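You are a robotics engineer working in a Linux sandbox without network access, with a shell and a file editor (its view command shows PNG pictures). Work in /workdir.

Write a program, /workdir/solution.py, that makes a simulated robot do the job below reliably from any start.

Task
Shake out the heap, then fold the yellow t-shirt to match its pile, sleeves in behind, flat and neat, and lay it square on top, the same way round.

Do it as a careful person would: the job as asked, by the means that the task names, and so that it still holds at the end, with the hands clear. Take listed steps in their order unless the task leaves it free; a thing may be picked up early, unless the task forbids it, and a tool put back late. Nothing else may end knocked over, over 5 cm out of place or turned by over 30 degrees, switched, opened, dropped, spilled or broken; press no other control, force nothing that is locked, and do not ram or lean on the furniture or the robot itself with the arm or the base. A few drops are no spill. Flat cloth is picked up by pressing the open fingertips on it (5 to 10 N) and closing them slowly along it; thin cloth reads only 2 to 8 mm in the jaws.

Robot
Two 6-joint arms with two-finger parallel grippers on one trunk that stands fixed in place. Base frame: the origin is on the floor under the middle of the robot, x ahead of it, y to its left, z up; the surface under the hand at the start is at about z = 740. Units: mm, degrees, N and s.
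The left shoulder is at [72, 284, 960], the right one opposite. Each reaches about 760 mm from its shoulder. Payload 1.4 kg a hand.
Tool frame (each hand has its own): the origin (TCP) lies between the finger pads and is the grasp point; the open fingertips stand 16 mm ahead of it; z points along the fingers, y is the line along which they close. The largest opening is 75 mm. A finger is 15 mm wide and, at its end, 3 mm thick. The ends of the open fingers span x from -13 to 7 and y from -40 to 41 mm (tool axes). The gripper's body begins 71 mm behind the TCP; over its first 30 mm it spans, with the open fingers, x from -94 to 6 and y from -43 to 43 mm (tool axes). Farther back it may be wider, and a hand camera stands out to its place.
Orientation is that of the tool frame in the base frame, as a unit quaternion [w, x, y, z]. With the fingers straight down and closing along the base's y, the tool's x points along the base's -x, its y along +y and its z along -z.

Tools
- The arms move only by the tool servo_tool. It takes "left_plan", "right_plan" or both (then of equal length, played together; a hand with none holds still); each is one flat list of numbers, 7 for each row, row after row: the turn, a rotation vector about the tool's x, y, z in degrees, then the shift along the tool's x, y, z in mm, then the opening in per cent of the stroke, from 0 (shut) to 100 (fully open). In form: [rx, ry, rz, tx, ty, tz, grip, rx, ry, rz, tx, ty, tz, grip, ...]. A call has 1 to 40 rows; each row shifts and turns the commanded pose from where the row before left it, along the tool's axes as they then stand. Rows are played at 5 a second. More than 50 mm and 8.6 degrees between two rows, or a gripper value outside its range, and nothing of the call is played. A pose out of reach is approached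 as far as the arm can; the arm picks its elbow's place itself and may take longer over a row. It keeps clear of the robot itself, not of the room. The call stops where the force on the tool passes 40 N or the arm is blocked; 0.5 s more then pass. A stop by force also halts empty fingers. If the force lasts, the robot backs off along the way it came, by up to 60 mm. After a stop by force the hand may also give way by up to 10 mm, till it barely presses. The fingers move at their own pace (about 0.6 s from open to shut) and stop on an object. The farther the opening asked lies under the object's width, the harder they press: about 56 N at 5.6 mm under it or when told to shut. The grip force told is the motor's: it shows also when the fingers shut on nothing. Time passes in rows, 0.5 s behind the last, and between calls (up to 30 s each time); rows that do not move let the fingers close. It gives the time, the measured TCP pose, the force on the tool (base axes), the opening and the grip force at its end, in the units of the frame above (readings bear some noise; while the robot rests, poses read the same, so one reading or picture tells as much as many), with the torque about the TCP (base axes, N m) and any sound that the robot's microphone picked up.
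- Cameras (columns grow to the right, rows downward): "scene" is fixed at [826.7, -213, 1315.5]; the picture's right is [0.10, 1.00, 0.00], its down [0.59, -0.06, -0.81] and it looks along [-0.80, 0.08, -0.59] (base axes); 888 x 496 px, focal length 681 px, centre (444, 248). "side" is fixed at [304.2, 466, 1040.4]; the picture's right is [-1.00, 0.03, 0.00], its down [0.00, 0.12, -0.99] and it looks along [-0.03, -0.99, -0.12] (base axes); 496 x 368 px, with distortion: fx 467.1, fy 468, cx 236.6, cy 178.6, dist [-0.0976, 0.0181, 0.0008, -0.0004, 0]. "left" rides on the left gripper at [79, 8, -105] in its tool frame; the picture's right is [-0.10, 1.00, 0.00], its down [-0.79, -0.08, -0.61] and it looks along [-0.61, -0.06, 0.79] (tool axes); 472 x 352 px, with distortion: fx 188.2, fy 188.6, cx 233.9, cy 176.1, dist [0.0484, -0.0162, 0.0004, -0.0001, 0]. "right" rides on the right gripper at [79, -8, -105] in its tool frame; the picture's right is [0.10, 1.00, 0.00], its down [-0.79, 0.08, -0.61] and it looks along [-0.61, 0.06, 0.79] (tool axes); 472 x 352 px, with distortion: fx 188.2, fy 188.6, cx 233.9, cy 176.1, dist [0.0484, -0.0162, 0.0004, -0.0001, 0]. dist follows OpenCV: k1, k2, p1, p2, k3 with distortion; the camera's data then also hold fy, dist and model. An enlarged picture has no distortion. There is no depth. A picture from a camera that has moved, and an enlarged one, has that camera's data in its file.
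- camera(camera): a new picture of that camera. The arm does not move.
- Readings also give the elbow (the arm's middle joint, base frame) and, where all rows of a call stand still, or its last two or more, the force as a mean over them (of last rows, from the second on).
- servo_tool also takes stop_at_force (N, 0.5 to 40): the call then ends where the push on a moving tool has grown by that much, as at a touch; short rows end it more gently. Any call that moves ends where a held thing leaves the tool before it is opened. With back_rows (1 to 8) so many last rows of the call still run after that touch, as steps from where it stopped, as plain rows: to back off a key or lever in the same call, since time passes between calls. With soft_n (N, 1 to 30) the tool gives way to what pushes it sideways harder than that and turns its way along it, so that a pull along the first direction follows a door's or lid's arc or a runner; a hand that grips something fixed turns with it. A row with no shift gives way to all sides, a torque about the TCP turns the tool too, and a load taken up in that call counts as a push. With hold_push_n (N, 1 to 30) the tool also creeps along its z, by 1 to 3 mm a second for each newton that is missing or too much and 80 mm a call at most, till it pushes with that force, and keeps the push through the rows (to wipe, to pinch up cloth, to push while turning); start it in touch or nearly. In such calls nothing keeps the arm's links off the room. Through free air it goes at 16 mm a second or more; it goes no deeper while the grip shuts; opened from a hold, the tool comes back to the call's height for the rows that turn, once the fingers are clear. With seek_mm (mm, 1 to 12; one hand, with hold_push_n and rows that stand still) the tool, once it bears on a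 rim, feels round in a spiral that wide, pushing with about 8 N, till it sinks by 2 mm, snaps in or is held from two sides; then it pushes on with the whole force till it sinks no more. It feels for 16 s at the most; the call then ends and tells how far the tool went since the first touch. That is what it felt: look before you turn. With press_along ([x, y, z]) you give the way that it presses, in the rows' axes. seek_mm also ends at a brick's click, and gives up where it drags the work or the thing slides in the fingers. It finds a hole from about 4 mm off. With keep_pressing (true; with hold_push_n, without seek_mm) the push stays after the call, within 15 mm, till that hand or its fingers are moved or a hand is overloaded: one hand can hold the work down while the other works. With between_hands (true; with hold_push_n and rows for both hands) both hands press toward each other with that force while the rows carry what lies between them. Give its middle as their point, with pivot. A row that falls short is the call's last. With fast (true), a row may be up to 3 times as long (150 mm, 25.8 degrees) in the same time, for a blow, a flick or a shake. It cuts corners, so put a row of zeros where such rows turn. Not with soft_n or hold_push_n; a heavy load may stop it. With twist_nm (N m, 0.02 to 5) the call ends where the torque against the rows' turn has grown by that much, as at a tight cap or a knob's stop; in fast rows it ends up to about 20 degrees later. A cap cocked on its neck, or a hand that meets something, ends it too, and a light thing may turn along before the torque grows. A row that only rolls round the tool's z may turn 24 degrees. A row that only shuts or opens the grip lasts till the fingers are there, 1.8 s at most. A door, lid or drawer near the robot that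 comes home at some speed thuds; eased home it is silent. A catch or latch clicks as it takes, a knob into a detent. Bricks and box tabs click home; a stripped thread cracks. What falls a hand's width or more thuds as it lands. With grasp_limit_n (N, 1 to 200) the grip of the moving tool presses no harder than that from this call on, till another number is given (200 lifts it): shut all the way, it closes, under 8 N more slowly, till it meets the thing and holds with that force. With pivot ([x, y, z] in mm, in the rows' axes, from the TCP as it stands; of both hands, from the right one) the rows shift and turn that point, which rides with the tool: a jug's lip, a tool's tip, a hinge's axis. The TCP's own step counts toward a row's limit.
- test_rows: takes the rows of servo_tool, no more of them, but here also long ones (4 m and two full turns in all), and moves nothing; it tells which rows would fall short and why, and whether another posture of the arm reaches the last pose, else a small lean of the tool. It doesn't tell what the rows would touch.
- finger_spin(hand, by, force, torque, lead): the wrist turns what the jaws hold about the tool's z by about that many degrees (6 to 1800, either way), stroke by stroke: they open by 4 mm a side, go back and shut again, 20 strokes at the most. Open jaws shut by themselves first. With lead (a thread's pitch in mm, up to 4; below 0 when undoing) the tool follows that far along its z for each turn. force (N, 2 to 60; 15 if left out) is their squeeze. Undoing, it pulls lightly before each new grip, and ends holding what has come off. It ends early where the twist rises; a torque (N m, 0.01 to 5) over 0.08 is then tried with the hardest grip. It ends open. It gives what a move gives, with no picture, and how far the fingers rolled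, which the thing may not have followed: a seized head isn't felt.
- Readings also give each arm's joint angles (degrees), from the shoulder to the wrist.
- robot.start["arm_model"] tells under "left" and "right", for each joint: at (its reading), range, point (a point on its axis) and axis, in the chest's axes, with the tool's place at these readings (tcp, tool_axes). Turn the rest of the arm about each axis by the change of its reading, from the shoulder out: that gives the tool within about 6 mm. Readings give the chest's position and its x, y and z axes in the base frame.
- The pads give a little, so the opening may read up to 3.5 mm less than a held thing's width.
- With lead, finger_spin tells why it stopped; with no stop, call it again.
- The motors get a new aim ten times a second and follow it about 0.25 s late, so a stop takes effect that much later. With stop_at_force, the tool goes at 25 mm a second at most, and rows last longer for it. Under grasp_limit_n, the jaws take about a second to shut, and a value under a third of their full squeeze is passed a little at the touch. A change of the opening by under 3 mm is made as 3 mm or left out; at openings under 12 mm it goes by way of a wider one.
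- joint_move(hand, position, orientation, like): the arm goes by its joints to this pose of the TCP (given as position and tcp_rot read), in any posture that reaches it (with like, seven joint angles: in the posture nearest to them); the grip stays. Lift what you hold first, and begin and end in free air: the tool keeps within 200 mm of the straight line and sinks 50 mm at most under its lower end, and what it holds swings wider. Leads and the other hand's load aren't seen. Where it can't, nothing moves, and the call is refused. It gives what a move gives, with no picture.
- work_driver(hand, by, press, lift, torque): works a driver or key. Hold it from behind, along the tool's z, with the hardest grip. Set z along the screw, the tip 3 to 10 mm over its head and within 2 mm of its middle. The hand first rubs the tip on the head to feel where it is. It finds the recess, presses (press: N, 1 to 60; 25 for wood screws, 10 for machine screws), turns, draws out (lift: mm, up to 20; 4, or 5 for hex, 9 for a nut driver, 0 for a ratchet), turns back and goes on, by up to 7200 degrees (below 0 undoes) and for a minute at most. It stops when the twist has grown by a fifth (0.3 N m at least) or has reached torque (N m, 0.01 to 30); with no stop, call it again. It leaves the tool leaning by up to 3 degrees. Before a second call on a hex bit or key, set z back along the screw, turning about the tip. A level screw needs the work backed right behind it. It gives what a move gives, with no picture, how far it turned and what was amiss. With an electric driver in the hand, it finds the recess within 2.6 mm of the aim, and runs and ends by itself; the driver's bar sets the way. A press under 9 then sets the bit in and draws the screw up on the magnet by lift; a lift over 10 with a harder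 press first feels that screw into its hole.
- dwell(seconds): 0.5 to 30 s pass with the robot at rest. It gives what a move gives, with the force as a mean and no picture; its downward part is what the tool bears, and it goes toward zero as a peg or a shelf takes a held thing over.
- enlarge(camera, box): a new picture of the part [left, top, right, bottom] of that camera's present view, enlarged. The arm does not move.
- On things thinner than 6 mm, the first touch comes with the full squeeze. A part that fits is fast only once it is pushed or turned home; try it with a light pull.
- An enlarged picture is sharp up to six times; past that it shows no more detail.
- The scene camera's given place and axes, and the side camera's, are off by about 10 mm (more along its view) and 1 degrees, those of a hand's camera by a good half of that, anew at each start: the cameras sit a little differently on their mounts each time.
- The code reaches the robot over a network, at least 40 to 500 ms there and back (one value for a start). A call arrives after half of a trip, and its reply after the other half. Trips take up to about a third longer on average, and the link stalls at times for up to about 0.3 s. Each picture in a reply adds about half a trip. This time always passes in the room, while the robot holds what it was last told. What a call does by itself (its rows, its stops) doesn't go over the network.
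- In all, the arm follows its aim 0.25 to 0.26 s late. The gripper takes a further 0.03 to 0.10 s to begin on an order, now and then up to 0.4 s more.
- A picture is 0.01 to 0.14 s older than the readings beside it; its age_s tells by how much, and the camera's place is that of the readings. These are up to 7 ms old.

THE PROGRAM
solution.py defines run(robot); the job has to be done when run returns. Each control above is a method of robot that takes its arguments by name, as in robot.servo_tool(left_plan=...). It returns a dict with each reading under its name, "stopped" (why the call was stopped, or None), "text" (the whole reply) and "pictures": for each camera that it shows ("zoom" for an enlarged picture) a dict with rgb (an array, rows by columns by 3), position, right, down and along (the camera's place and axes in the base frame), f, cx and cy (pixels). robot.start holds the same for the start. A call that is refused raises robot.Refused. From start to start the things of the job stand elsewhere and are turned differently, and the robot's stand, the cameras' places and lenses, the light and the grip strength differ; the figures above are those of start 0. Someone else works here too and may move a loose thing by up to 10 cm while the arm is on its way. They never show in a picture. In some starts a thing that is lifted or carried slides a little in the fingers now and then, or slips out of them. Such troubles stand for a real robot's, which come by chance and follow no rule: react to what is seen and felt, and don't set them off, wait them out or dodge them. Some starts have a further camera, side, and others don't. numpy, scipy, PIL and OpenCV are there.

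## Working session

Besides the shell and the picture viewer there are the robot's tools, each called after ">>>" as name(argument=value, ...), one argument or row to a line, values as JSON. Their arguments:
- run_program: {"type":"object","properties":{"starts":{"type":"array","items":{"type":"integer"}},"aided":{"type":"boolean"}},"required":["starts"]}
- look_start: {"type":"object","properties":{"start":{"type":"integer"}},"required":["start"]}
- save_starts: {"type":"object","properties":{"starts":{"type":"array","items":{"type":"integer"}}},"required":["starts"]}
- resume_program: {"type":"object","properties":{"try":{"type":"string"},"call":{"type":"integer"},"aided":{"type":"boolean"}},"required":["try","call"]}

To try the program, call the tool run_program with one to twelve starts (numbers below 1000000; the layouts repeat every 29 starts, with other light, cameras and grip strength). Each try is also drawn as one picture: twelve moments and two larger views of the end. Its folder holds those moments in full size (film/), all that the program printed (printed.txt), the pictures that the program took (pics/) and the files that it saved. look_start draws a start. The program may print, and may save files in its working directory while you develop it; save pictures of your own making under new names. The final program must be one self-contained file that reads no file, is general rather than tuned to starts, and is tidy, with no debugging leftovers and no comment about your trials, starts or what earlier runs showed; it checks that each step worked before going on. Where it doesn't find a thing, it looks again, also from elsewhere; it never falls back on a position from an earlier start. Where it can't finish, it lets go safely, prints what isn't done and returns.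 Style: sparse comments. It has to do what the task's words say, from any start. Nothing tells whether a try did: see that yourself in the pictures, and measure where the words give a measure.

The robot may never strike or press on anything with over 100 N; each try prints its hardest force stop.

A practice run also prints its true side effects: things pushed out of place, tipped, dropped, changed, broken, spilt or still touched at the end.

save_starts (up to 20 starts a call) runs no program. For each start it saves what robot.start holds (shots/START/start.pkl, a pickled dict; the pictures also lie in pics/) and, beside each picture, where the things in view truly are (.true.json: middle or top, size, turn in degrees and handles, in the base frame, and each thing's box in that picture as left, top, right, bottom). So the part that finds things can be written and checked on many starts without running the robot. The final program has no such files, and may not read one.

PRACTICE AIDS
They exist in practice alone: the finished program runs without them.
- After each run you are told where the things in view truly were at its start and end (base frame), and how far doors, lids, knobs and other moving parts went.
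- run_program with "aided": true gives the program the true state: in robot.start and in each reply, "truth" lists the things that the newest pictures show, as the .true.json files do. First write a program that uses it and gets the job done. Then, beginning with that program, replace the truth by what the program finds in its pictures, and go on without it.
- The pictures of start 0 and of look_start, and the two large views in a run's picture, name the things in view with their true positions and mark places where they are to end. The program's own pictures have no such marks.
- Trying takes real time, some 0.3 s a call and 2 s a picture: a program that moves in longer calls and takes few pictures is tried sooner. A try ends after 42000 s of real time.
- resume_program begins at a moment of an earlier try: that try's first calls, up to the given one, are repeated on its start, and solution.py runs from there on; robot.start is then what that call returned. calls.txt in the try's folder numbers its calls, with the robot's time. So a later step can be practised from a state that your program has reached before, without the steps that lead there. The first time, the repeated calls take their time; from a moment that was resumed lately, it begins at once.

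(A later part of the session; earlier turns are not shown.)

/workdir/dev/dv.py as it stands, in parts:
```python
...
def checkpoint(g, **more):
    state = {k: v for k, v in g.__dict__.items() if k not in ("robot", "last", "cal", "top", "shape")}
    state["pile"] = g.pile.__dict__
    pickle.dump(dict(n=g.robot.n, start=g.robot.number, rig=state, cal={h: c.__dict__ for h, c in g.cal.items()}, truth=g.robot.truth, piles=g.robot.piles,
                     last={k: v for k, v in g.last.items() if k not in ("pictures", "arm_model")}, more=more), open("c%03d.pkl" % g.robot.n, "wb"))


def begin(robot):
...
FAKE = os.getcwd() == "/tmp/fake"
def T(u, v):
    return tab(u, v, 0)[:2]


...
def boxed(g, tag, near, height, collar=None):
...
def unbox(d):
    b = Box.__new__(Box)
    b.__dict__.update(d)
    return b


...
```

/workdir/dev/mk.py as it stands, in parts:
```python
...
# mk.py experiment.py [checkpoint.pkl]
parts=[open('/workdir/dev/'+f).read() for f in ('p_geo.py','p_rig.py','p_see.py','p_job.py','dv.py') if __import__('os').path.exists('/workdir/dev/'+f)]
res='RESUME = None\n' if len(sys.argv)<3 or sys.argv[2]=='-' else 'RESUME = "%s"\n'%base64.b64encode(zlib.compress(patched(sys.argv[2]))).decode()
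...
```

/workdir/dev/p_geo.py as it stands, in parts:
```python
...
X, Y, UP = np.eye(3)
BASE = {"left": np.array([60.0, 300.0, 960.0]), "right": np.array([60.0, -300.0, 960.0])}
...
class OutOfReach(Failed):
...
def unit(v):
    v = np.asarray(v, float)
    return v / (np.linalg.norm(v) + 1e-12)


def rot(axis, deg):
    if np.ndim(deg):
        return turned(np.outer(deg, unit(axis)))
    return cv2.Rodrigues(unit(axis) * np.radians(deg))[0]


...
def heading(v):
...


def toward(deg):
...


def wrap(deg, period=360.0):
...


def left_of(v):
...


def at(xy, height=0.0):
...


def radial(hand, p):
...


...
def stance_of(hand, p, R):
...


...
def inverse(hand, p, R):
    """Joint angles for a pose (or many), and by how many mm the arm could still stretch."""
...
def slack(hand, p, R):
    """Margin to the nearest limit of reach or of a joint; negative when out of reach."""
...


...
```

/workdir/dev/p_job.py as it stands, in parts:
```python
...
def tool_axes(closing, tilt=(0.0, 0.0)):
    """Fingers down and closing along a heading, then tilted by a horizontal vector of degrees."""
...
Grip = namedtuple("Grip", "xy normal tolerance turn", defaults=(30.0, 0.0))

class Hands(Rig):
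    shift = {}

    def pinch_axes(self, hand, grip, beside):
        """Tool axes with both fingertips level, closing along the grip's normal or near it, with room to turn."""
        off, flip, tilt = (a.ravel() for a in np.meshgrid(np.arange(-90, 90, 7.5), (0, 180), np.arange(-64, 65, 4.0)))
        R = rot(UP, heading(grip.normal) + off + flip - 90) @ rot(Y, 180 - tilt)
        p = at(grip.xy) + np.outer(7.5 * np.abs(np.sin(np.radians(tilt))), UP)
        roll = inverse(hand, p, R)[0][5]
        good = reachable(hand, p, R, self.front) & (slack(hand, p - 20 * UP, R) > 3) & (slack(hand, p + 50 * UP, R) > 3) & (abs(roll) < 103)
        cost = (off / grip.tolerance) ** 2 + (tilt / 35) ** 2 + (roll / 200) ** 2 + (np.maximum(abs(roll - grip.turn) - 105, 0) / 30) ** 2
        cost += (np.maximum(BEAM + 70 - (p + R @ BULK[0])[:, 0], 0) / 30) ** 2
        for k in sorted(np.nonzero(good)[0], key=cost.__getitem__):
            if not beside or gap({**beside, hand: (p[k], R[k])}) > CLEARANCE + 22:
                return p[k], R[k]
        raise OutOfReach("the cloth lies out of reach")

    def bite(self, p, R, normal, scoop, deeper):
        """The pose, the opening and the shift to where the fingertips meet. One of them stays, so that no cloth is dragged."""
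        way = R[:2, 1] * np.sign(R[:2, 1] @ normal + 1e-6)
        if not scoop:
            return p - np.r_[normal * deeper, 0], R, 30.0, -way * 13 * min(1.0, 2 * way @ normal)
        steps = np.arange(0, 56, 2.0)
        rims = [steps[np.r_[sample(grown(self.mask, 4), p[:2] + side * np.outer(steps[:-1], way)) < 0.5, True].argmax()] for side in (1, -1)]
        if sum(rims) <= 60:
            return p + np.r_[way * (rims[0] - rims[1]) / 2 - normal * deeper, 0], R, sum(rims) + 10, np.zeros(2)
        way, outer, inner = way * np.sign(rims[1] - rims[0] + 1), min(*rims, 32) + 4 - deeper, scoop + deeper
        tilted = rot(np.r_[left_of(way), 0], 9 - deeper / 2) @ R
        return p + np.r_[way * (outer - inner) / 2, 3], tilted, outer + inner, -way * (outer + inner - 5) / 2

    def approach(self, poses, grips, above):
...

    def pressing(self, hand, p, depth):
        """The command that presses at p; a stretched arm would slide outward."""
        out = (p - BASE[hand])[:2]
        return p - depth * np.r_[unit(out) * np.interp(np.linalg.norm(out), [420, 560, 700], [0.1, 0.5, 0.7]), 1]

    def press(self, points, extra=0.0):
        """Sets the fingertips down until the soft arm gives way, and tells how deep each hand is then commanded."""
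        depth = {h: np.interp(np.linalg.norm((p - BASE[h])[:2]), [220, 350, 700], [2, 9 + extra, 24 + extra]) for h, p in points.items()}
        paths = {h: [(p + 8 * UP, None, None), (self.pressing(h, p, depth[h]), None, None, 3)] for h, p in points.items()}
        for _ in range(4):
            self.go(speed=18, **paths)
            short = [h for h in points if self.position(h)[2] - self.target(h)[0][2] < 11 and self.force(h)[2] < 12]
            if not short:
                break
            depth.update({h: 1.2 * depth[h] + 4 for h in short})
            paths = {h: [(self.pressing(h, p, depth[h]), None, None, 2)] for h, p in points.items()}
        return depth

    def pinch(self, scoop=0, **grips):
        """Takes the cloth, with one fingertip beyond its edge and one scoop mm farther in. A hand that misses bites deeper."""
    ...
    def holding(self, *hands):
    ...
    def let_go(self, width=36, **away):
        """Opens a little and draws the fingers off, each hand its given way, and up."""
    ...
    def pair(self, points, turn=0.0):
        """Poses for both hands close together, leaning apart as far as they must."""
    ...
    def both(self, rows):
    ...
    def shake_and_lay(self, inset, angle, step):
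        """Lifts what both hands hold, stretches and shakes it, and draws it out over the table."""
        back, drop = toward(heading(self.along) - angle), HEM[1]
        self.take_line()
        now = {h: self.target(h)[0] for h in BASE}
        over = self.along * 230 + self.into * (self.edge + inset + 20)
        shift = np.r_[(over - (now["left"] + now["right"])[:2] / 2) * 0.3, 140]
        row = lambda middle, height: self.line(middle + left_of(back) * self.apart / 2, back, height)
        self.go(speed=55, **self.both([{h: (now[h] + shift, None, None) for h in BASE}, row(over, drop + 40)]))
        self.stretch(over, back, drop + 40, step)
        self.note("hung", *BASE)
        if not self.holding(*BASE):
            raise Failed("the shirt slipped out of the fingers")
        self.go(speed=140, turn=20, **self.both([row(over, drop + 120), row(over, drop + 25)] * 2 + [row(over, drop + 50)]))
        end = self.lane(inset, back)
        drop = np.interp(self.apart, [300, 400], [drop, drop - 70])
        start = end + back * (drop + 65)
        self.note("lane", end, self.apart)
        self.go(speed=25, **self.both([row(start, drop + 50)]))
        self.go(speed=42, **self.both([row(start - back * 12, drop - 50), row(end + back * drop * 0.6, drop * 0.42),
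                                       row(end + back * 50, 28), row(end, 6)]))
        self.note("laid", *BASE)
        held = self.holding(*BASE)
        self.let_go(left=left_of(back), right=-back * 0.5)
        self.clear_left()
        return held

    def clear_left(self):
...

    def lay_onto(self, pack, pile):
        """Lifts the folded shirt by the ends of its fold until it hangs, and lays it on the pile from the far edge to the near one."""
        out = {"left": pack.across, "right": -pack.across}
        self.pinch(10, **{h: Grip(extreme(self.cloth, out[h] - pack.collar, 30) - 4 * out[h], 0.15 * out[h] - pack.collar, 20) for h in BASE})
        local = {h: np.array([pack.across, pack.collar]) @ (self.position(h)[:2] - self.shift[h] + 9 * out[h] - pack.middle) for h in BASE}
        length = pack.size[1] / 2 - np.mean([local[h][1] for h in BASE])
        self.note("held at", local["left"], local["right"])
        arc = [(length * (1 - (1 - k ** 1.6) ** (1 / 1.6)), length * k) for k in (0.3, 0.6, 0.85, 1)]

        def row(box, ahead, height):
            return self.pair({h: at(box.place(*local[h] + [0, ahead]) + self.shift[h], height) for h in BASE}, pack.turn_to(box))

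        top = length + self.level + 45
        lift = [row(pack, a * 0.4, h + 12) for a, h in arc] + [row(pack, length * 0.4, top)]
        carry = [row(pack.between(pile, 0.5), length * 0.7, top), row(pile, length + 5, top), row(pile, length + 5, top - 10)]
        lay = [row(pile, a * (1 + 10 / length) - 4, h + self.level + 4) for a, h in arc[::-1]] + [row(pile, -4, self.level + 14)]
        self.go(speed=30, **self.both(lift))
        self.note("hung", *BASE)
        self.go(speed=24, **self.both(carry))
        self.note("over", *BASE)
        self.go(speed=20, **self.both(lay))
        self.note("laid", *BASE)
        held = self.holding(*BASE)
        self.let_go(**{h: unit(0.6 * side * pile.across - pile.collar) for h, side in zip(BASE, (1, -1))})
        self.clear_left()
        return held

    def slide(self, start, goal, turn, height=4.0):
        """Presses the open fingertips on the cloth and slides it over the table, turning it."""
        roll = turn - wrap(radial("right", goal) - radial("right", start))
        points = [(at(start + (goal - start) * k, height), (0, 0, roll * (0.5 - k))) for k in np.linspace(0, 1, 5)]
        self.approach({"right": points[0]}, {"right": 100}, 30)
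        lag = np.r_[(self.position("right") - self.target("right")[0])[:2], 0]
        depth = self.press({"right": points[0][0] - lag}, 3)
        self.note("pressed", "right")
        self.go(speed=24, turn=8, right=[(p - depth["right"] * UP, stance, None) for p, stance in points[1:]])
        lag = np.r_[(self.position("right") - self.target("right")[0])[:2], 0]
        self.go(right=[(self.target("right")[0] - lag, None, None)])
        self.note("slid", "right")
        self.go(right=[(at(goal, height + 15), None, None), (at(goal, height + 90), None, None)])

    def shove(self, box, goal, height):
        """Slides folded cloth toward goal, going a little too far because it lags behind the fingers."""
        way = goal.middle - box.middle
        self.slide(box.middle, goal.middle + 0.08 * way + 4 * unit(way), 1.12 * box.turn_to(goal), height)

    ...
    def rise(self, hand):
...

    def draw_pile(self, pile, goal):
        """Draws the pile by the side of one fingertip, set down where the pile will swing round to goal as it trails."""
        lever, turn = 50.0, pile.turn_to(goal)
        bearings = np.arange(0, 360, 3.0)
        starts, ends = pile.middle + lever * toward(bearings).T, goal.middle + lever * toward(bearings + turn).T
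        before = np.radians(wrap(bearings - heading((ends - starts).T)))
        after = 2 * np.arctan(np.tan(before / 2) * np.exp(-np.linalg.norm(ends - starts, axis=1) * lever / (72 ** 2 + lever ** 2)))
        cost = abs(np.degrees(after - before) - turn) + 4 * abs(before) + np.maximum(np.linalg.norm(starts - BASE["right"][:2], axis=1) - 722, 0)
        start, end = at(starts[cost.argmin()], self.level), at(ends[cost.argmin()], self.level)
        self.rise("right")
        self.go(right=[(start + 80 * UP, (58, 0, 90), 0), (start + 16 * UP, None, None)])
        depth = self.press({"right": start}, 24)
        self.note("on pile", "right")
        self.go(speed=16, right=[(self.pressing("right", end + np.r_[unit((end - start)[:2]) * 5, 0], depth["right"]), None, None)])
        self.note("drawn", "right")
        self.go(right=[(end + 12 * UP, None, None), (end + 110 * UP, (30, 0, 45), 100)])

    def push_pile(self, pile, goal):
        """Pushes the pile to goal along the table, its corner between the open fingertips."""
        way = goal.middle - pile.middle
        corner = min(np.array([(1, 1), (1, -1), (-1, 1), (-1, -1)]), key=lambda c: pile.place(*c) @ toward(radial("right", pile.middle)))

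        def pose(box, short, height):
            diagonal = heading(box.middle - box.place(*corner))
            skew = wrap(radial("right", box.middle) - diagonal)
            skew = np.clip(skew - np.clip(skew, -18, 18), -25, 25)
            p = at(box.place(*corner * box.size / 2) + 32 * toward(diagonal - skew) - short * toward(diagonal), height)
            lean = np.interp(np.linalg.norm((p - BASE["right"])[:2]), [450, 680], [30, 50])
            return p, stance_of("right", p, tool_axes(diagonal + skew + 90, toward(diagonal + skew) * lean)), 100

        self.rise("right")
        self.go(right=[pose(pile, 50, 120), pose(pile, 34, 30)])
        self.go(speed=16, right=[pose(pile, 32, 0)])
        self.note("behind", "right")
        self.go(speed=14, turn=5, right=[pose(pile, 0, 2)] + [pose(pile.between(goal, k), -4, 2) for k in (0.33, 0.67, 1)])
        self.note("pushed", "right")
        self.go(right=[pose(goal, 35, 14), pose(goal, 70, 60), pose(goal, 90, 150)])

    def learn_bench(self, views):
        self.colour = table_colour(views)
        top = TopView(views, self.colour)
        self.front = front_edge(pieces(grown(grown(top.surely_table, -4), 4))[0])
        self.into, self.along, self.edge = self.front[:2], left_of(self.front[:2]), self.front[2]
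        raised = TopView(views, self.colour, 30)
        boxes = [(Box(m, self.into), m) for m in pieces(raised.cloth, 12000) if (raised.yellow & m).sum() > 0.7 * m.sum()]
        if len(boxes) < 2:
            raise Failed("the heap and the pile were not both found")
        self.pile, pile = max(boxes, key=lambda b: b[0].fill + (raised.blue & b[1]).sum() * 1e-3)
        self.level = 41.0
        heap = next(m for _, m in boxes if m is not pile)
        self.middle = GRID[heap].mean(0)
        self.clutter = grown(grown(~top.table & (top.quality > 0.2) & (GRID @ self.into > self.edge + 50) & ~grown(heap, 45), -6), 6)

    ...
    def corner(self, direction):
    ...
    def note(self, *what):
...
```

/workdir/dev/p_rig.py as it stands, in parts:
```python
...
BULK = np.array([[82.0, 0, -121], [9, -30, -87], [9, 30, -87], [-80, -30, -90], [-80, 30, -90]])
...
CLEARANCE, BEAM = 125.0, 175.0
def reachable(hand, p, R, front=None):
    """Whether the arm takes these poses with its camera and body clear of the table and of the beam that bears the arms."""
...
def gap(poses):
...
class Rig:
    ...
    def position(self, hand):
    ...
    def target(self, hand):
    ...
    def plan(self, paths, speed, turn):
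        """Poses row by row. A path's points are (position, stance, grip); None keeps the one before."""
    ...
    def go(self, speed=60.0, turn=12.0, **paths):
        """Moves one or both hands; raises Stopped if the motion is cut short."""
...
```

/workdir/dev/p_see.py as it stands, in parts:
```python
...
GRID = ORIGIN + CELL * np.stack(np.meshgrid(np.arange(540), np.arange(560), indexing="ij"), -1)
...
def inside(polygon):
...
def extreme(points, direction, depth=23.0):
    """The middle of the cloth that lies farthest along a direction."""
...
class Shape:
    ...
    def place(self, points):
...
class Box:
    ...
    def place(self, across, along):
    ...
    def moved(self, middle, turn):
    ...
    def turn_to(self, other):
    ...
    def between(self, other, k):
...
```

View /workdir/v/a.jpg

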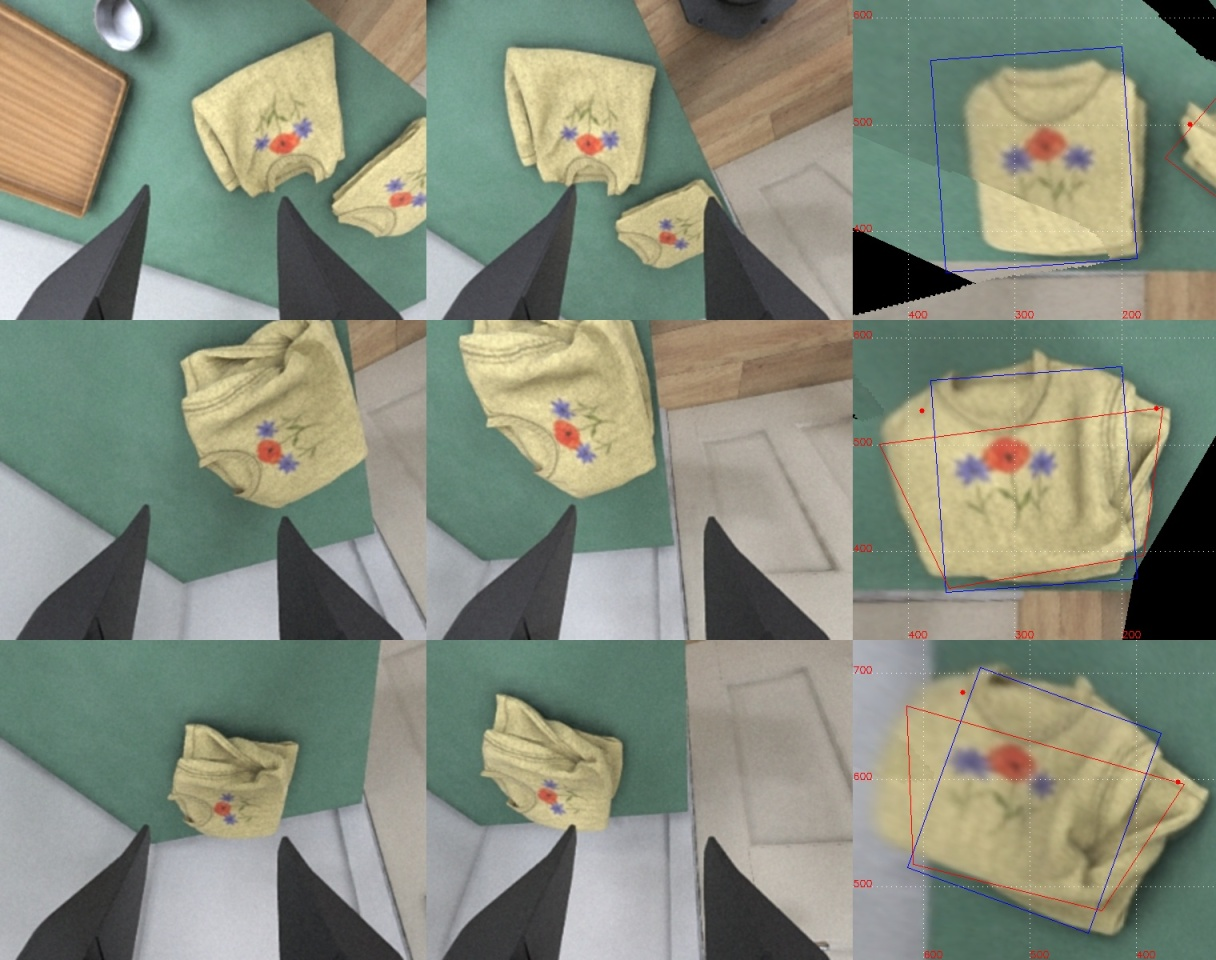

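```bash
cd /workdir/dev; python3 - <<'E'
s=open('p_job.py').read()
a=s.index("        top = length + self.level + 45"); b=s.index('        self.note("laid", *BASE)\n        held = self.holding(*BASE)\n        self.let_go(**{h: unit(0.6')
s=s[:a]+'''        top = length + self.level + 15
        rows = [row(pack, 0.1 * length, 0.5 * length), row(pack.between(pile, 0.12), 0.4 * length, length), row(pack.between(pile, 0.45), 0.75 * length, top),
                row(pack.between(pile, 0.8), length, top), row(pile, length + 5, top - 5), row(pile, 0.75 * length, top - 40),
                row(pile, 0.35 * length, self.level + 0.6 * length), row(pile, 0.08 * length, self.level + 0.28 * length), row(pile, -4, self.level + 14)]
        self.go(speed=SPEED, turn=24, **self.both(rows))
'''+s[b:]
s=s.replace("class Hands(Rig):","SPEED = 125\n\n\nclass Hands(Rig):")
open('p_job.py','w').write(s)
E
cat > e47.py <<'E'


def run(robot):
    g, more = begin(robot)
    g.level = 41.0
    pile, pack = unbox(more["pile"]), unbox(more["pack"])
    g.mask, g.cloth = pack.mask, GRID[pack.mask]
    g.lay_onto(pack, pile)
    boxed(g, "stack", pile.middle, 55, pile.collar)
    checkpoint(g, **more)
E
python3 mk.py e47.py ../runs/046_start3/c237.pkl; python3 fake.py 3; grep -v PILE /tmp/fake/log.txt | tail -6 | cut -c1-120
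```

```text
start 3 time 306.6
pinched  #246 t=296.0 l uv [ 28. 402. 748.] err [  1.  -2. -11.] F [0. 0. 1.] open 3 st [33. -6. 25.]
pinched  #246 t=296.0 r uv [-55. 521. 758.] err [ 1. -0.  0.] F [0. 0. 0.] open 3 st [-6. 21. 49.]
    held at [ 83. -72.] [-79. -63.]
laid     #247 t=298.8 l uv [363. 390. 784.] err [  1.  -1. -11.] F [0. 0. 0.] open 3 st [ 50.   0. 100.]
laid     #247 t=298.8 r uv [201. 411. 796.] err [ 1. -1.  1.] F [0. 0. 0.] open 3 st [ 17.  10. 108.]
== stack #253 t=307 top 779.0 open 0.31
```

>>> resume_program(
  try="046_start3",
  call=237,
  aided=true,
)

```text
start 3: the program ran to its end; ended at 307 s after 14 calls; force stops 0; side effects: tee pile was pushed out of place; picture: runs/047_start3/film.png
truly, at the start (base frame, mm): yellow t-shirt middle [398.0, -245.0, 773.0], its own corners (two of the hem, then the upper outer ends) [[473.0, -299.0, 750.0], [434.0, -225.0, 741.0], [389.0, -142.0, 745.0], [367.0, -335.0, 741.0]], the middle of its top edge [311.0, -214.0, 745.0], 21% lying open; steel pot middle [198.0, -467.0, 768.0], turned 135.0 degrees; door middle [475.0, 546.0, 999.0], turned to 0.0 degrees (shut 0.0, open 100.0); brass sieve middle [136.0, -508.0, 764.0], turned 135.0 degrees; door lever middle [679.0, 342.0, 1021.0], turned to -0.0 degrees (shut 0.0, open 40.0); splash ring middle [98.0, -567.0, 747.0], turned 135.0 degrees; washer lid middle [19.0, -589.0, 750.0], turned 135.0 degrees; wooden caddy middle [251.0, -675.0, 756.0], turned -135.0 degrees
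truly, at the end (base frame, mm): yellow t-shirt middle [533.0, -123.0, 791.0], its own corners (two of the hem, then the upper outer ends) [[623.0, -132.0, 785.0], [508.0, -265.0, 748.0], [561.0, -202.0, 788.0], [623.0, -125.0, 793.0]], the middle of its top edge [620.0, -165.0, 783.0], 35% lying open; folded yellow t-shirt middle [530.0, -131.0, 770.0], turned -131.0 degrees; folded yellow t-shirt middle [530.0, -123.0, 750.0], turned -133.0 degrees; door middle [475.0, 546.0, 999.0], turned to 0.0 degrees (shut 0.0, open 100.0); door lever middle [679.0, 342.0, 1021.0], turned to -0.0 degrees (shut 0.0, open 40.0)
truly, parts that move: door turns from 0 (shut) to 100 (open) degrees: 0 at the start, 0 to 0 on the way, 0 at the end; door lever turns from 0 (shut) to 40 (open) degrees: -0 at the start, -0 to -0 on the way, -0 at the end
```

```bash
cd /workdir/dev; tail -5 ../runs/047_start3/log.txt | cut -c1-125; python3 st.py 55 '047_start3/v*stack'
```

```text
laid     #245 t=298.6 l uv [357. 388. 801.] err [-1.  3.  5.] F [-1.  0.  1.] open 3.0 st [ 50.   0. 100.]
laid     #245 t=298.6 r uv [211. 420. 803.] err [6. 4. 8.] F [ 0.  1. -0.] open 6.7 st [ 17.  11. 108.]
   PILE [([282.0, 467.0, 770.0], -131.0, 0), ([288.0, 462.0, 750.0], -133.0, 0)]
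== stack #251 t=307 top 818.0 open 0.35
== stack #251 [292. 475.] theta 81 [247. 198.] fill 0.88
```

View /workdir/v/a.jpg

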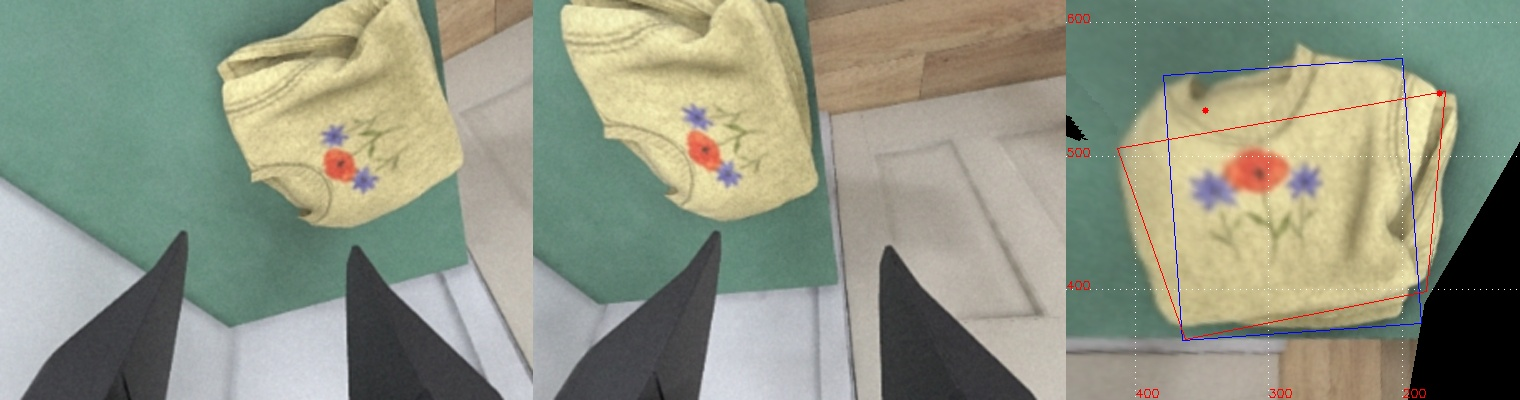

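```bash
cd /workdir/dev; python3 - <<'E'
s=open('p_job.py').read()
a=s.index("    def pinch_axes(self"); b=s.index("    def bite(self")
s=s[:a]+'''    def level_poses(self, hand, p, closings):
        """Poses at p with both fingertips level, for each closing heading and tilt, and how awkward each one is."""
        closing, tilt = (a.ravel() for a in np.meshgrid(closings, np.arange(-64, 65, 4.0), indexing="ij"))
        R = rot(UP, closing - 90) @ rot(Y, 180 - tilt)
        p = p + np.outer(7.5 * np.abs(np.sin(np.radians(tilt))), UP)
        roll = inverse(hand, p, R)[0][5]
        good = reachable(hand, p, R, self.front) & (slack(hand, p - 20 * UP, R) > 3) & (slack(hand, p + 50 * UP, R) > 3) & (abs(roll) < 104)
        cost = (tilt / 35) ** 2 + (roll / 200) ** 2 + (np.maximum(BEAM + 70 - (p + R @ BULK[0])[:, 0], 0) / 30) ** 2
        return p, R, closing, roll, np.where(good, cost, np.inf)

    def pinch_axes(self, hand, grip, beside):
        """A level pose that closes along the grip's normal or near it, with room to turn and clear of the other hand."""
        p, R, closing, roll, cost = self.level_poses(hand, at(grip.xy), heading(grip.normal) + np.arange(0, 360, 7.5))
        cost += (wrap(closing - heading(grip.normal), 180) / grip.tolerance) ** 2 + (np.maximum(abs(roll - grip.turn) - 105, 0) / 30) ** 2
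        for k in np.argsort(cost)[:np.isfinite(cost).sum()]:
            if not beside or gap({**beside, hand: (p[k], R[k])}) > CLEARANCE + 22:
                return p[k], R[k]
        raise OutOfReach("the cloth lies out of reach")

'''+s[b:]
a=s.index("    def slide(self, start"); b=s.index("    def shove(self")
s=s[:a]+'''    def slide(self, start, goal, turn, height=4.0, extra=3.0):
        """Presses the open fingertips on cloth and slides it over the table, turning it."""
        closings = np.arange(0, 360, 5.0)
        steps = [self.level_poses("right", at(start + (goal - start) * k, height), closings + turn * k) for k in np.linspace(0, 1, 7)]
        costs = np.array([cost.reshape(len(closings), -1) for *_, cost in steps])
        rolls = np.take_along_axis(np.array([step[3] for step in steps]).reshape(costs.shape), costs.argmin(2)[..., None], 2)[..., 0]
        totals = costs.min(2).sum(0) + np.where(np.abs(np.diff(rolls, axis=0)).max(0) > 90, np.inf, 0)
        if np.isinf(totals.min()):
            raise OutOfReach("the cloth cannot be slid that far")
        picks = totals.argmin() * costs.shape[2] + costs[:, totals.argmin()].argmin(1)
        poses = [(p[k], stance_of("right", p[k], R[k])) for (p, R, *_), k in zip(steps, picks)]
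        self.approach({"right": poses[0]}, {"right": 100}, 30)
        lag = np.r_[(self.position("right") - self.target("right")[0])[:2], 0]
        depth = self.press({"right": poses[0][0] - lag}, extra)["right"]
        self.note("pressed", "right")
        depths = depth * np.array([self.depth("right", p, extra) for p, _ in poses]) / self.depth("right", poses[0][0], extra)
        self.go(speed=22, turn=8, right=[(self.pressing("right", p, d), stance, None) for (p, stance), d in zip(poses[1:], depths[1:])])
        self.go(right=[(self.target("right")[0] + np.r_[goal - self.position("right")[:2], 0], None, None)])
        self.note("slid", "right")
        self.go(right=[(at(goal, height + 15), None, None), (at(goal, height + 90), None, None)])

'''+s[b:]
s=s.replace('''        depth = {h: np.interp(np.linalg.norm((p - BASE[h])[:2]), [220, 350, 700], [2, 9 + extra, 24 + extra]) for h, p in points.items()}
''','''        depth = {h: self.depth(h, p, extra) for h, p in points.items()}
''').replace('''    def pressing(self, hand, p, depth):''','''    def depth(self, hand, p, extra):
        """How far below a surface the hand is commanded so as to press on it: the arm is softer the farther it reaches."""
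        return np.interp(np.linalg.norm((p - BASE[hand])[:2]), [220, 350, 700], [4, 9 + extra, 24 + extra])

    def pressing(self, hand, p, depth):''')
a=s.index("    def draw_pile(self"); b=s.index("    def push_pile(self")
s=s[:a]+'''    def draw_pile(self, pile, goal):
        """Slides the pile toward goal by its top, pressing hard enough for all its shirts to come along."""
        out = pile.middle - BASE["right"][:2]
        lever = -unit(out) * np.clip(np.linalg.norm(out) - 660, 0, 58)
        turn = pile.turn_to(goal)
        self.slide(pile.middle + lever, goal.middle + rot(UP, turn)[:2, :2] @ lever, turn, self.level, 24)

'''+s[b:]
open('p_job.py','w').write(s)
E
cat > e48.py <<'E'


def run(robot):
    g, more = begin(robot)
    g.level = 41.0
    home = pile = boxed(g, "pile", g.pile.middle, g.level)
    for xy, turn in ((T(270, 470), 45), (T(250, 610), 70), (T(250, 465), 90)):
        goal = pile.moved(xy, -turn)
        g.draw_pile(pile, goal)
        pile = boxed(g, "pile", goal.middle, g.level) if not FAKE else goal
    checkpoint(g, home=home.__dict__, pile=pile.__dict__)
E
python3 mk.py e48.py ../runs/045_start3/c200.pkl; python3 fake.py 3; grep -v PILE /tmp/fake/log.txt | cut -c1-120
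```

```text
start 3 time 268.59999999999997
== pile #204 t=239 top 784.0 open 0.3
pressed  #206 t=242.8 r uv [416. 508. 748.] err [-1. -5.  9.] F [ 0.  0. 13.] open 75.0 st [47.  6. -6.]
slid     #208 t=246.6 r uv [249. 416. 745.] err [-1. -4.  1.] F [0. 0. 0.] open 75.0 st [ 0. -0. 39.]
pressed  #212 t=252.4 r uv [256. 463. 743.] err [-1. -5. 12.] F [ 0.  0. 10.] open 75.0 st [  7.   2. -26.]
slid     #214 t=256.2 r uv [250. 610. 745.] err [-0. -5. 16.] F [ 0.  0. 14.] open 75.0 st [ 18. -10.  28.]
pressed  #218 t=262.2 r uv [230. 593. 745.] err [-0. -4. 15.] F [ 0.  0. 14.] open 75.0 st [ 19.  13. -39.]
slid     #220 t=267.2 r uv [250. 465. 741.] err [-1. -5. 10.] F [0. 0. 7.] open 75.0 st [ 0. -0. 63.]
```

>>> resume_program(
  try="045_start3",
  call=200,
  aided=true,
)

```text
start 3: the program ran to its end; ended at 280 s after 31 calls; force stops 0; side effects: none; picture: runs/048_start3/film.png
truly, at the start (base frame, mm): yellow t-shirt middle [398.0, -245.0, 773.0], its own corners (two of the hem, then the upper outer ends) [[473.0, -299.0, 750.0], [434.0, -225.0, 741.0], [389.0, -142.0, 745.0], [367.0, -335.0, 741.0]], the middle of its top edge [311.0, -214.0, 745.0], 21% lying open; steel pot middle [198.0, -467.0, 768.0], turned 135.0 degrees; door middle [475.0, 546.0, 999.0], turned to 0.0 degrees (shut 0.0, open 100.0); brass sieve middle [136.0, -508.0, 764.0], turned 135.0 degrees; door lever middle [679.0, 342.0, 1021.0], turned to -0.0 degrees (shut 0.0, open 40.0); splash ring middle [98.0, -567.0, 747.0], turned 135.0 degrees; washer lid middle [19.0, -589.0, 750.0], turned 135.0 degrees; wooden caddy middle [251.0, -675.0, 756.0], turned -135.0 degrees
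truly, at the end (base frame, mm): yellow t-shirt middle [319.0, -348.0, 752.0], its own corners (two of the hem, then the upper outer ends) [[292.0, -445.0, 748.0], [220.0, -339.0, 749.0], [315.0, -392.0, 745.0], [277.0, -332.0, 750.0]], the middle of its top edge [254.0, -426.0, 742.0], 30% lying open; door middle [475.0, 546.0, 999.0], turned to 0.0 degrees (shut 0.0, open 100.0); door lever middle [679.0, 342.0, 1021.0], turned to -0.0 degrees (shut 0.0, open 40.0); folded yellow t-shirt middle [746.0, -26.0, 770.0], turned -132.0 degrees
truly, parts that move: door turns from 0 (shut) to 100 (open) degrees: 0 at the start, 0 to 0 on the way, 0 at the end; door lever turns from 0 (shut) to 40 (open) degrees: -0 at the start, -0 to -0 on the way, -0 at the end
```

```bash
cd /workdir/dev; grep -v " top " ../runs/048_start3/log.txt | cut -c1-125
```

```text
   PILE [([509.0, 546.0, 770.0], -132.0, 0), ([513.0, 540.0, 750.0], -134.0, 0)]
== pile #204 [512. 551.] theta 90 [158. 194.] fill 0.95
pressed  #206 t=244.3 r uv [455. 524. 781.] err [28. 13. 41.] F [2. 0. 3.] open 75.1 st [48.  6. -6.]
slid     #208 t=248.2 r uv [247. 415. 740.] err [ 2.  1. -4.] F [-0.  1.  1.] open 74.7 st [ 0. -0. 39.]
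   PILE [([508.0, 545.0, 770.0], -132.0, 0), ([513.0, 540.0, 750.0], -134.0, 0)]
== pile #213 [508. 550.] theta 87 [158. 192.] fill 0.94
pressed  #215 t=257.2 r uv [455. 523. 781.] err [29.  7. 41.] F [-1. -0.  5.] open 75.1 st [47. 10. -9.]
slid     #217 t=261.1 r uv [254. 553. 748.] err [-0.  1.  6.] F [-1. -1.  1.] open 75.1 st [ 9. -8. 44.]
   PILE [([509.0, 546.0, 770.0], -132.0, 0), ([513.0, 540.0, 750.0], -134.0, 0)]
== pile #222 [511. 554.] theta 90 [160. 188.] fill 0.95
pressed  #224 t=270.1 r uv [457. 525. 781.] err [25. 11. 40.] F [-1. -1.  5.] open 75.1 st [ 45.  18. -15.]
slid     #226 t=275.2 r uv [272. 412. 747.] err [1. 2. 5.] F [-2.  0.  0.] open 75.1 st [ 0. -0. 70.]
   PILE [([509.0, 546.0, 770.0], -132.0, 0)]
== pile #231 [509. 549.] theta 90 [158. 191.] fill 0.95
```

```bash
cd /workdir/dev; python3 - <<'E'
s=open('p_job.py').read()
a=s.index("    def draw_pile(self"); b=s.index("    def push_pile(self")
s=s[:a]+'''    def draw_pile(self, pile, goal):
        """Draws the pile to goal by the flat of a finger, pressing hard enough for all its shirts to come along."""
        out = pile.middle - BASE["right"][:2]
        lever = -unit(out) * np.clip(np.linalg.norm(out) - 660, 20, 58)
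        start, end = at(pile.middle + lever, self.level), at(goal + lever, self.level)
        self.rise("right")
        self.go(right=[(start + 80 * UP, (58, 0, 90), 0), (start + 16 * UP, None, None)])
        depth = self.press({"right": start}, 24)["right"]
        self.note("on pile", "right")
        end += start - at(self.position("right"), self.level)
        self.go(speed=16, right=[(self.pressing("right", end, depth), None, None)])
        self.note("drawn", "right")
        self.go(right=[(end + 12 * UP, None, None), (end + 110 * UP, (30, 0, 45), 100)])

'''+s[b:]
open('p_job.py','w').write(s)
E
cat > e48.py <<'E'


def run(robot):
    g, more = begin(robot)
    g.level = 41.0
    home = pile = boxed(g, "pile", g.pile.middle, g.level)
    g.draw_pile(pile, T(250, 470))
    pile = boxed(g, "pile", T(250, 470), g.level) if not FAKE else pile.moved(T(250, 470), 0)
    checkpoint(g, home=home.__dict__, pile=pile.__dict__)
    for xy, turn, extra in ((T(230, 600), 0, 25), (T(250, 470), 45, 25), (T(230, 600), 45, 45)):
        g.slide(pile.middle, xy, -turn, g.level, extra)
        pile = boxed(g, "pile", xy, g.level) if not FAKE else pile.moved(xy, 0)
E
python3 mk.py e48.py ../runs/045_start3/c200.pkl; python3 fake.py 3; grep -v PILE /tmp/fake/log.txt | cut -c1-120 | tail -3
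```

```text
start 3 time 273.40000000000003
slid     #219 t=264.4 r uv [250. 470. 741.] err [-1. -5. 11.] F [0. 0. 8.] open 75.0 st [ 0. -0. 38.]
pressed  #222 t=269.4 r uv [237. 463. 742.] err [-1. -4. 20.] F [ 0.  0. 17.] open 75.0 st [  3.  -0. -17.]
slid     #224 t=272.0 r uv [230. 600. 744.] err [-0. -4. 23.] F [ 0.  0. 21.] open 75.0 st [16. -4. 14.]
```

>>> resume_program(
  try="045_start3",
  call=200,
  aided=true,
)

```text
start 3: the program ran to its end; ended at 289 s after 39 calls; force stops 0; side effects: tee pile was pushed out of place; picture: runs/049_start3/film.png
truly, at the start (base frame, mm): yellow t-shirt middle [398.0, -245.0, 773.0], its own corners (two of the hem, then the upper outer ends) [[473.0, -299.0, 750.0], [434.0, -225.0, 741.0], [389.0, -142.0, 745.0], [367.0, -335.0, 741.0]], the middle of its top edge [311.0, -214.0, 745.0], 21% lying open; steel pot middle [198.0, -467.0, 768.0], turned 135.0 degrees; door middle [475.0, 546.0, 999.0], turned to 0.0 degrees (shut 0.0, open 100.0); brass sieve middle [136.0, -508.0, 764.0], turned 135.0 degrees; door lever middle [679.0, 342.0, 1021.0], turned to -0.0 degrees (shut 0.0, open 40.0); splash ring middle [98.0, -567.0, 747.0], turned 135.0 degrees; washer lid middle [19.0, -589.0, 750.0], turned 135.0 degrees; wooden caddy middle [251.0, -675.0, 756.0], turned -135.0 degrees
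truly, at the end (base frame, mm): yellow t-shirt middle [319.0, -348.0, 752.0], its own corners (two of the hem, then the upper outer ends) [[292.0, -445.0, 748.0], [220.0, -339.0, 749.0], [315.0, -392.0, 745.0], [277.0, -332.0, 750.0]], the middle of its top edge [254.0, -426.0, 742.0], 30% lying open; folded yellow t-shirt middle [569.0, -258.0, 770.0], turned 177.0 degrees; folded yellow t-shirt middle [570.0, -244.0, 750.0], turned 174.0 degrees; door middle [475.0, 546.0, 999.0], turned to 0.0 degrees (shut 0.0, open 100.0); door lever middle [679.0, 342.0, 1021.0], turned to -0.0 degrees (shut 0.0, open 40.0)
truly, parts that move: door turns from 0 (shut) to 100 (open) degrees: 0 at the start, 0 to 0 on the way, 0 at the end; door lever turns from 0 (shut) to 40 (open) degrees: -0 at the start, -0 to -0 on the way, -0 at the end
```

```bash
cd /workdir/dev; grep -v " top " ../runs/049_start3/log.txt | cut -c1-125
```

```text
   PILE [([509.0, 546.0, 770.0], -132.0, 0), ([513.0, 540.0, 750.0], -134.0, 0)]
== pile #204 [509. 550.] theta 86 [161. 193.] fill 0.93
on pile  #206 t=244.8 r uv [447. 520. 775.] err [21.  7. 41.] F [-0.  0.  2.] open 0.0 st [58. -0. 90.]
drawn    #207 t=248.4 r uv [221. 461. 770.] err [21. 10. 36.] F [1. 1. 4.] open 0.0 st [58. -0. 90.]
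   PILE [([283.0, 488.0, 770.0], -132.0, 0), ([288.0, 482.0, 750.0], -135.0, 0)]
== pile #212 [286. 494.] theta 90 [161. 190.] fill 0.94
pressed  #214 t=257.6 r uv [285. 492. 775.] err [14.  4. 33.] F [ 2. -1. 10.] open 74.7 st [12. -2.  7.]
slid     #216 t=260.3 r uv [236. 605. 777.] err [36.  9. 34.] F [ 3. -0.  8.] open 74.7 st [16.  2. -6.]
   PILE [([232.0, 600.0, 770.0], -135.0, 0), ([237.0, 593.0, 750.0], -137.0, 0)]
== pile #221 [235. 604.] theta 90 [161. 192.] fill 0.95
pressed  #223 t=268.5 r uv [233. 599. 776.] err [14.  9. 34.] F [-2.  1. 11.] open 74.7 st [ 16.   7. -25.]
slid     #225 t=272.4 r uv [255. 472. 774.] err [16. 33. 31.] F [ 0.  5. 12.] open 75.1 st [ 0. -0. 33.]
   PILE [([252.0, 475.0, 770.0], -161.0, 0), ([258.0, 467.0, 750.0], -164.0, 0)]
== pile #230 [256. 483.] theta 117 [161. 185.] fill 0.96
pressed  #232 t=280.9 r uv [256. 481. 773.] err [18.  5. 50.] F [-2.  1. 18.] open 74.7 st [  5.   1. -18.]
slid     #234 t=283.6 r uv [243. 611. 779.] err [58. 14. 56.] F [ 4. -3. 13.] open 74.4 st [16. -4. 14.]
   PILE [([220.0, 585.0, 770.0], 177.0, 0), ([231.0, 576.0, 750.0], 174.0, 0)]
== pile #239 [225. 592.] theta 138 [162. 184.] fill 0.96
```

```bash
cd /workdir/dev; python3 - <<'E'
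s=open('p_job.py').read()
s=s.replace("SPEED = 125\n\n\n","")
a=s.index("    def lay_onto(self"); b=s.index("    def slide(self, start")
s=s[:a]+'''    def draw_onto(self, pack, pile):
        """Takes the folded shirt by the ends of its fold and draws it up over the pile's collar edge, low so that it stays shut."""
        near = pack.across * np.sign(pack.across @ -self.into)
        out = {"left": near, "right": -near}
        self.pinch(10, **{h: Grip(extreme(self.cloth, out[h] - pack.collar, 30) - 4 * out[h], 0.15 * out[h] - pack.collar, 20) for h in BASE})
        local = {h: np.array([pack.across, pack.collar]) @ (self.position(h)[:2] - self.shift[h] + 5 * out[h] - pack.middle) for h in BASE}
        self.note("held at", local["left"], local["right"])
        rows, travel = [], np.linalg.norm(pile.middle - pack.middle)
        for short, height in ((travel - 12, 10), (215, 45), (150, 58), (80, 48), (30, 30), (-4, 14)):
            box = pack.between(pile, min(1.0, (travel - short) / (travel - 100)))
            box.middle = box.middle + (short - (box.middle - pile.middle) @ pile.collar) * pile.collar
            rows.append(self.pair({h: at(box.place(*local[h]) + self.shift[h], self.level + height) for h in BASE}, pack.turn_to(box)))
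        self.go(speed=20, **self.both(rows))
        self.note("laid", *BASE)
        held = self.holding(*BASE)
        self.let_go(**{h: unit(0.4 * out[h] - pile.collar) for h in BASE})
        self.clear_left()
        return held

'''+s[b:]
s=s.replace('''        end += start - at(self.position("right"), self.level)
        self.go(speed=16, right=[(self.pressing("right", end, depth), None, None)])
''','''        way = end - start
        end = at(self.position("right"), self.level) + way
        self.go(speed=16, right=[(self.target("right")[0] + way, None, None)])
        self.go(speed=16, right=[(self.target("right")[0] + (end - self.position("right")) * [1, 1, 0], None, None)])
''').replace('''depth = self.press({"right": start}, 24)["right"]''','''self.press({"right": start}, 34)''')
a=s.index("    def push_pile(self"); b=s.index("    def learn_bench(self")
s=s[:a]+'''    def shunt(self, points, grip):
        """Pushes with the fingertips along the table, through points with the way they face, then backs off."""
        def pose(xy, facing, short, height):
            p, out = at(xy - short * facing, height), xy - BASE["right"][:2]
            tilt = facing * np.interp(np.linalg.norm(out), [450, 680], [30, 50]) if grip else 32 * facing + 8 * unit(out)
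            return p, stance_of("right", p, tool_axes(heading(facing if grip else out) + 90, tilt)), grip

        self.rise("right")
        self.go(right=[pose(*points[0], 45, 120), pose(*points[0], 26, 30)])
        self.go(speed=16, right=[pose(*points[0], 24, 6)])
        lag = (self.position("right") - self.target("right")[0])
        self.note("behind", "right")
        self.go(speed=14, turn=5, right=[pose(xy - lag[:2], facing, 0, 7 - lag[2]) for xy, facing in points])
        self.note("pushed", "right")
        self.go(right=[pose(*points[-1], 35, 12), pose(*points[-1], 70, 60), pose(*points[-1], 90, 150)])

    def swing_pile(self, pile, turn, inward):
        """Turns the pile by pushing near the end of the side that faces most nearly against inward."""
        sides = [(s * pile.across, *pile.size) for s in (1, -1)] + [(s * pile.collar, *pile.size[::-1]) for s in (1, -1)]
        normal, depth, length = max(sides, key=lambda side: side[0] @ inward)
        lever, points = length / 2 - 16, []
        for done in np.linspace(0, turn, 8):
            middle = pile.middle + GYRATION ** 2 / lever * 2 * np.sin(np.radians(abs(done) / 2)) * toward(heading(normal) + done / 2)
            facing = toward(heading(normal) + done)
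            points.append((middle - (depth / 2 + 10) * facing - np.sign(turn) * lever * left_of(facing), facing))
        self.shunt(points, 0)
        return middle

    def push_pile(self, pile, goal):
        """Pushes the pile toward goal like a barrow, with both fingertips on a side or about a corner."""
        way, wanted = goal.middle - pile.middle, pile.turn_to(goal)
        most = np.degrees(np.linalg.norm(way) / 300)
        plans = []
        for spot in np.array([(a, b) for a in (-1, 0, 1) for b in (-1, 0, 1) if a or b]):
            for turn in np.linspace(-most, most, 21):
                facing = heading(-spot @ [pile.across, pile.collar])
                slip, askew = wrap(heading(way) - facing - turn / 2), wrap(facing + turn - radial("right", goal.middle))
                plans.append(((slip / 10) ** 2 + ((turn - wanted) / 12) ** 2 + (askew / 30) ** 4, spot, turn, facing, np.clip(slip, -13, 13)))
        _, spot, turn, facing, slip = min(plans, key=lambda plan: plan[0])
        points, length = [], max(way @ toward(facing + turn / 2 + slip), 0)
        for k in np.linspace(0, 1, 5):
            box = pile.moved(pile.middle + k * length * toward(facing + k * turn / 2 + slip), k * turn)
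            points.append((box.place(*spot * box.size / 2) + (24 if spot.all() else -10) * toward(facing + k * turn), toward(facing + k * turn)))
        self.note("push", spot, turn, slip, length)
        self.shunt(points, 100)
        return box.middle

'''+s[b:]
s=s.replace("class Hands(Rig):","GYRATION = 90.0\n\n\nclass Hands(Rig):")
open('p_job.py','w').write(s)
E
cat > e50.py <<'E'


def run(robot):
    g, more = begin(robot)
    g.level = 41.0
    home, pile = unbox(more["home"]), unbox(more["pile"])
    see = lambda xy, turn=0: boxed(g, "pile", xy, g.level) if not FAKE else pile.moved(xy, turn)
    g.draw_pile(pile, T(230, 475))
    pile = see(T(230, 475))
    turn = wrap(heading(-g.along) - heading(pile.collar))
    pile = see(g.swing_pile(pile, turn, g.along), turn)
    g.draw_pile(pile, T(235, 470))
    pile = see(T(235, 470))
    pack = boxed(g, "pack", T(-25, 471), 22, -g.along)
    checkpoint(g, home=home.__dict__, pile=pile.__dict__, pack=pack.__dict__)
    if FAKE:
        pack = pile.moved(T(-25, 471), 0)
        pack.mask = inside([pack.place(a * 90, b * 98) for a, b in ((1, 1), (1, -1), (-1, -1), (-1, 1))])
    g.mask, g.cloth = pack.mask, GRID[pack.mask]
    g.draw_onto(pack, pile)
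    boxed(g, "stack", pile.middle, 55, pile.collar)
    checkpoint(g, home=home.__dict__, pile=pile.__dict__, pack=pack.__dict__)
    if FAKE:
        pile = see(g.swing_pile(pile, pile.turn_to(home), g.into), pile.turn_to(home))
        g.push_pile(pile, home)
E
python3 mk.py e50.py ../runs/049_start3/c212.pkl; python3 fake.py 3; grep -vE "PILE|aim|top" /tmp/fake/log.txt | cut -c1-120
```

```text
start 3 time 323.3
on pile  #214 t=258.3 r uv [259. 476. 747.] err [ 4. -1. 16.] F [ 0.  0. 21.] open 3 st [58. -0. 90.]
drawn    #216 t=260.5 r uv [203. 458. 747.] err [ 4. -0. 15.] F [ 0.  0. 21.] open 3 st [58. -0. 90.]
behind   #219 t=265.1 r uv [119. 397. 745.] err [ 3.  0. -1.] F [0. 0. 4.] open 3 st [37. 13.  3.]
pushed   #220 t=271.7 r uv [413. 486. 749.] err [ 4. -2.  1.] F [0. 0. 4.] open 3 st [ 37. -29.  -6.]
on pile  #223 t=277.3 r uv [297. 551. 748.] err [ 5. -1. 20.] F [ 0.  0. 25.] open 3 st [58. -0. 90.]
drawn    #225 t=280.7 r uv [200. 443. 747.] err [ 4. -0. 19.] F [ 0.  0. 25.] open 3 st [58. -0. 90.]
pressed  #236 t=292.1 l uv [ 71. 388. 747.] err [ 1. -2. 23.] F [ 0.  0. 35.] open 34.0 st [ 29.   1. -21.]
pressed  #236 t=292.1 r uv [ 63. 543. 737.] err [ 5.  0. 18.] F [ 0.  0. 19.] open 34.0 st [-18.  12.  47.]
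closed   #237 t=293.5 l uv [ 54. 386. 747.] err [ 1. -2. 26.] F [ 0.  0. 38.] open 3 st [ 29.   1. -21.]
closed   #237 t=293.5 r uv [ 48. 541. 737.] err [ 5.  1. 21.] F [ 0.  0. 22.] open 3 st [-18.  12.  47.]
pinched  #238 t=294.3 l uv [ 53. 400. 747.] err [  1.  -2. -11.] F [0. 0. 0.] open 3 st [ 29.   1. -21.]
pinched  #238 t=294.3 r uv [ 50. 543. 756.] err [ 4.  1. -2.] F [0. 0. 0.] open 3 st [-18.  12.  47.]
    held at [-76. -78.] [ 77. -76.]
laid     #239 t=298.5 l uv [318. 394. 784.] err [  1.  -1. -11.] F [0. 0. 0.] open 3 st [46.  0.  5.]
laid     #239 t=298.5 r uv [318. 546. 795.] err [ 4. -1. -0.] F [0. 0. 0.] open 3 st [16. 14. 70.]
behind   #247 t=307.7 r uv [160. 355. 745.] err [ 3. -0. -1.] F [0. 0. 1.] open 3 st [ 19. -31.  -2.]
pushed   #248 t=314.3 r uv [263. 658. 747.] err [ 5. -1. -1.] F [0. 0. 0.] open 3 st [31. 23.  6.]
    push [-1  0] -3.16 5.29 165.49
behind   #251 t=318.5 r uv [236. 581. 745.] err [ 5. -1. -1.] F [0. 0. 3.] open 75.0 st [ 29.  25. -37.]
pushed   #252 t=321.9 r uv [419. 551. 749.] err [ 4. -2.  1.] F [0. 0. 4.] open 75.0 st [ 44.  20. -20.]
```

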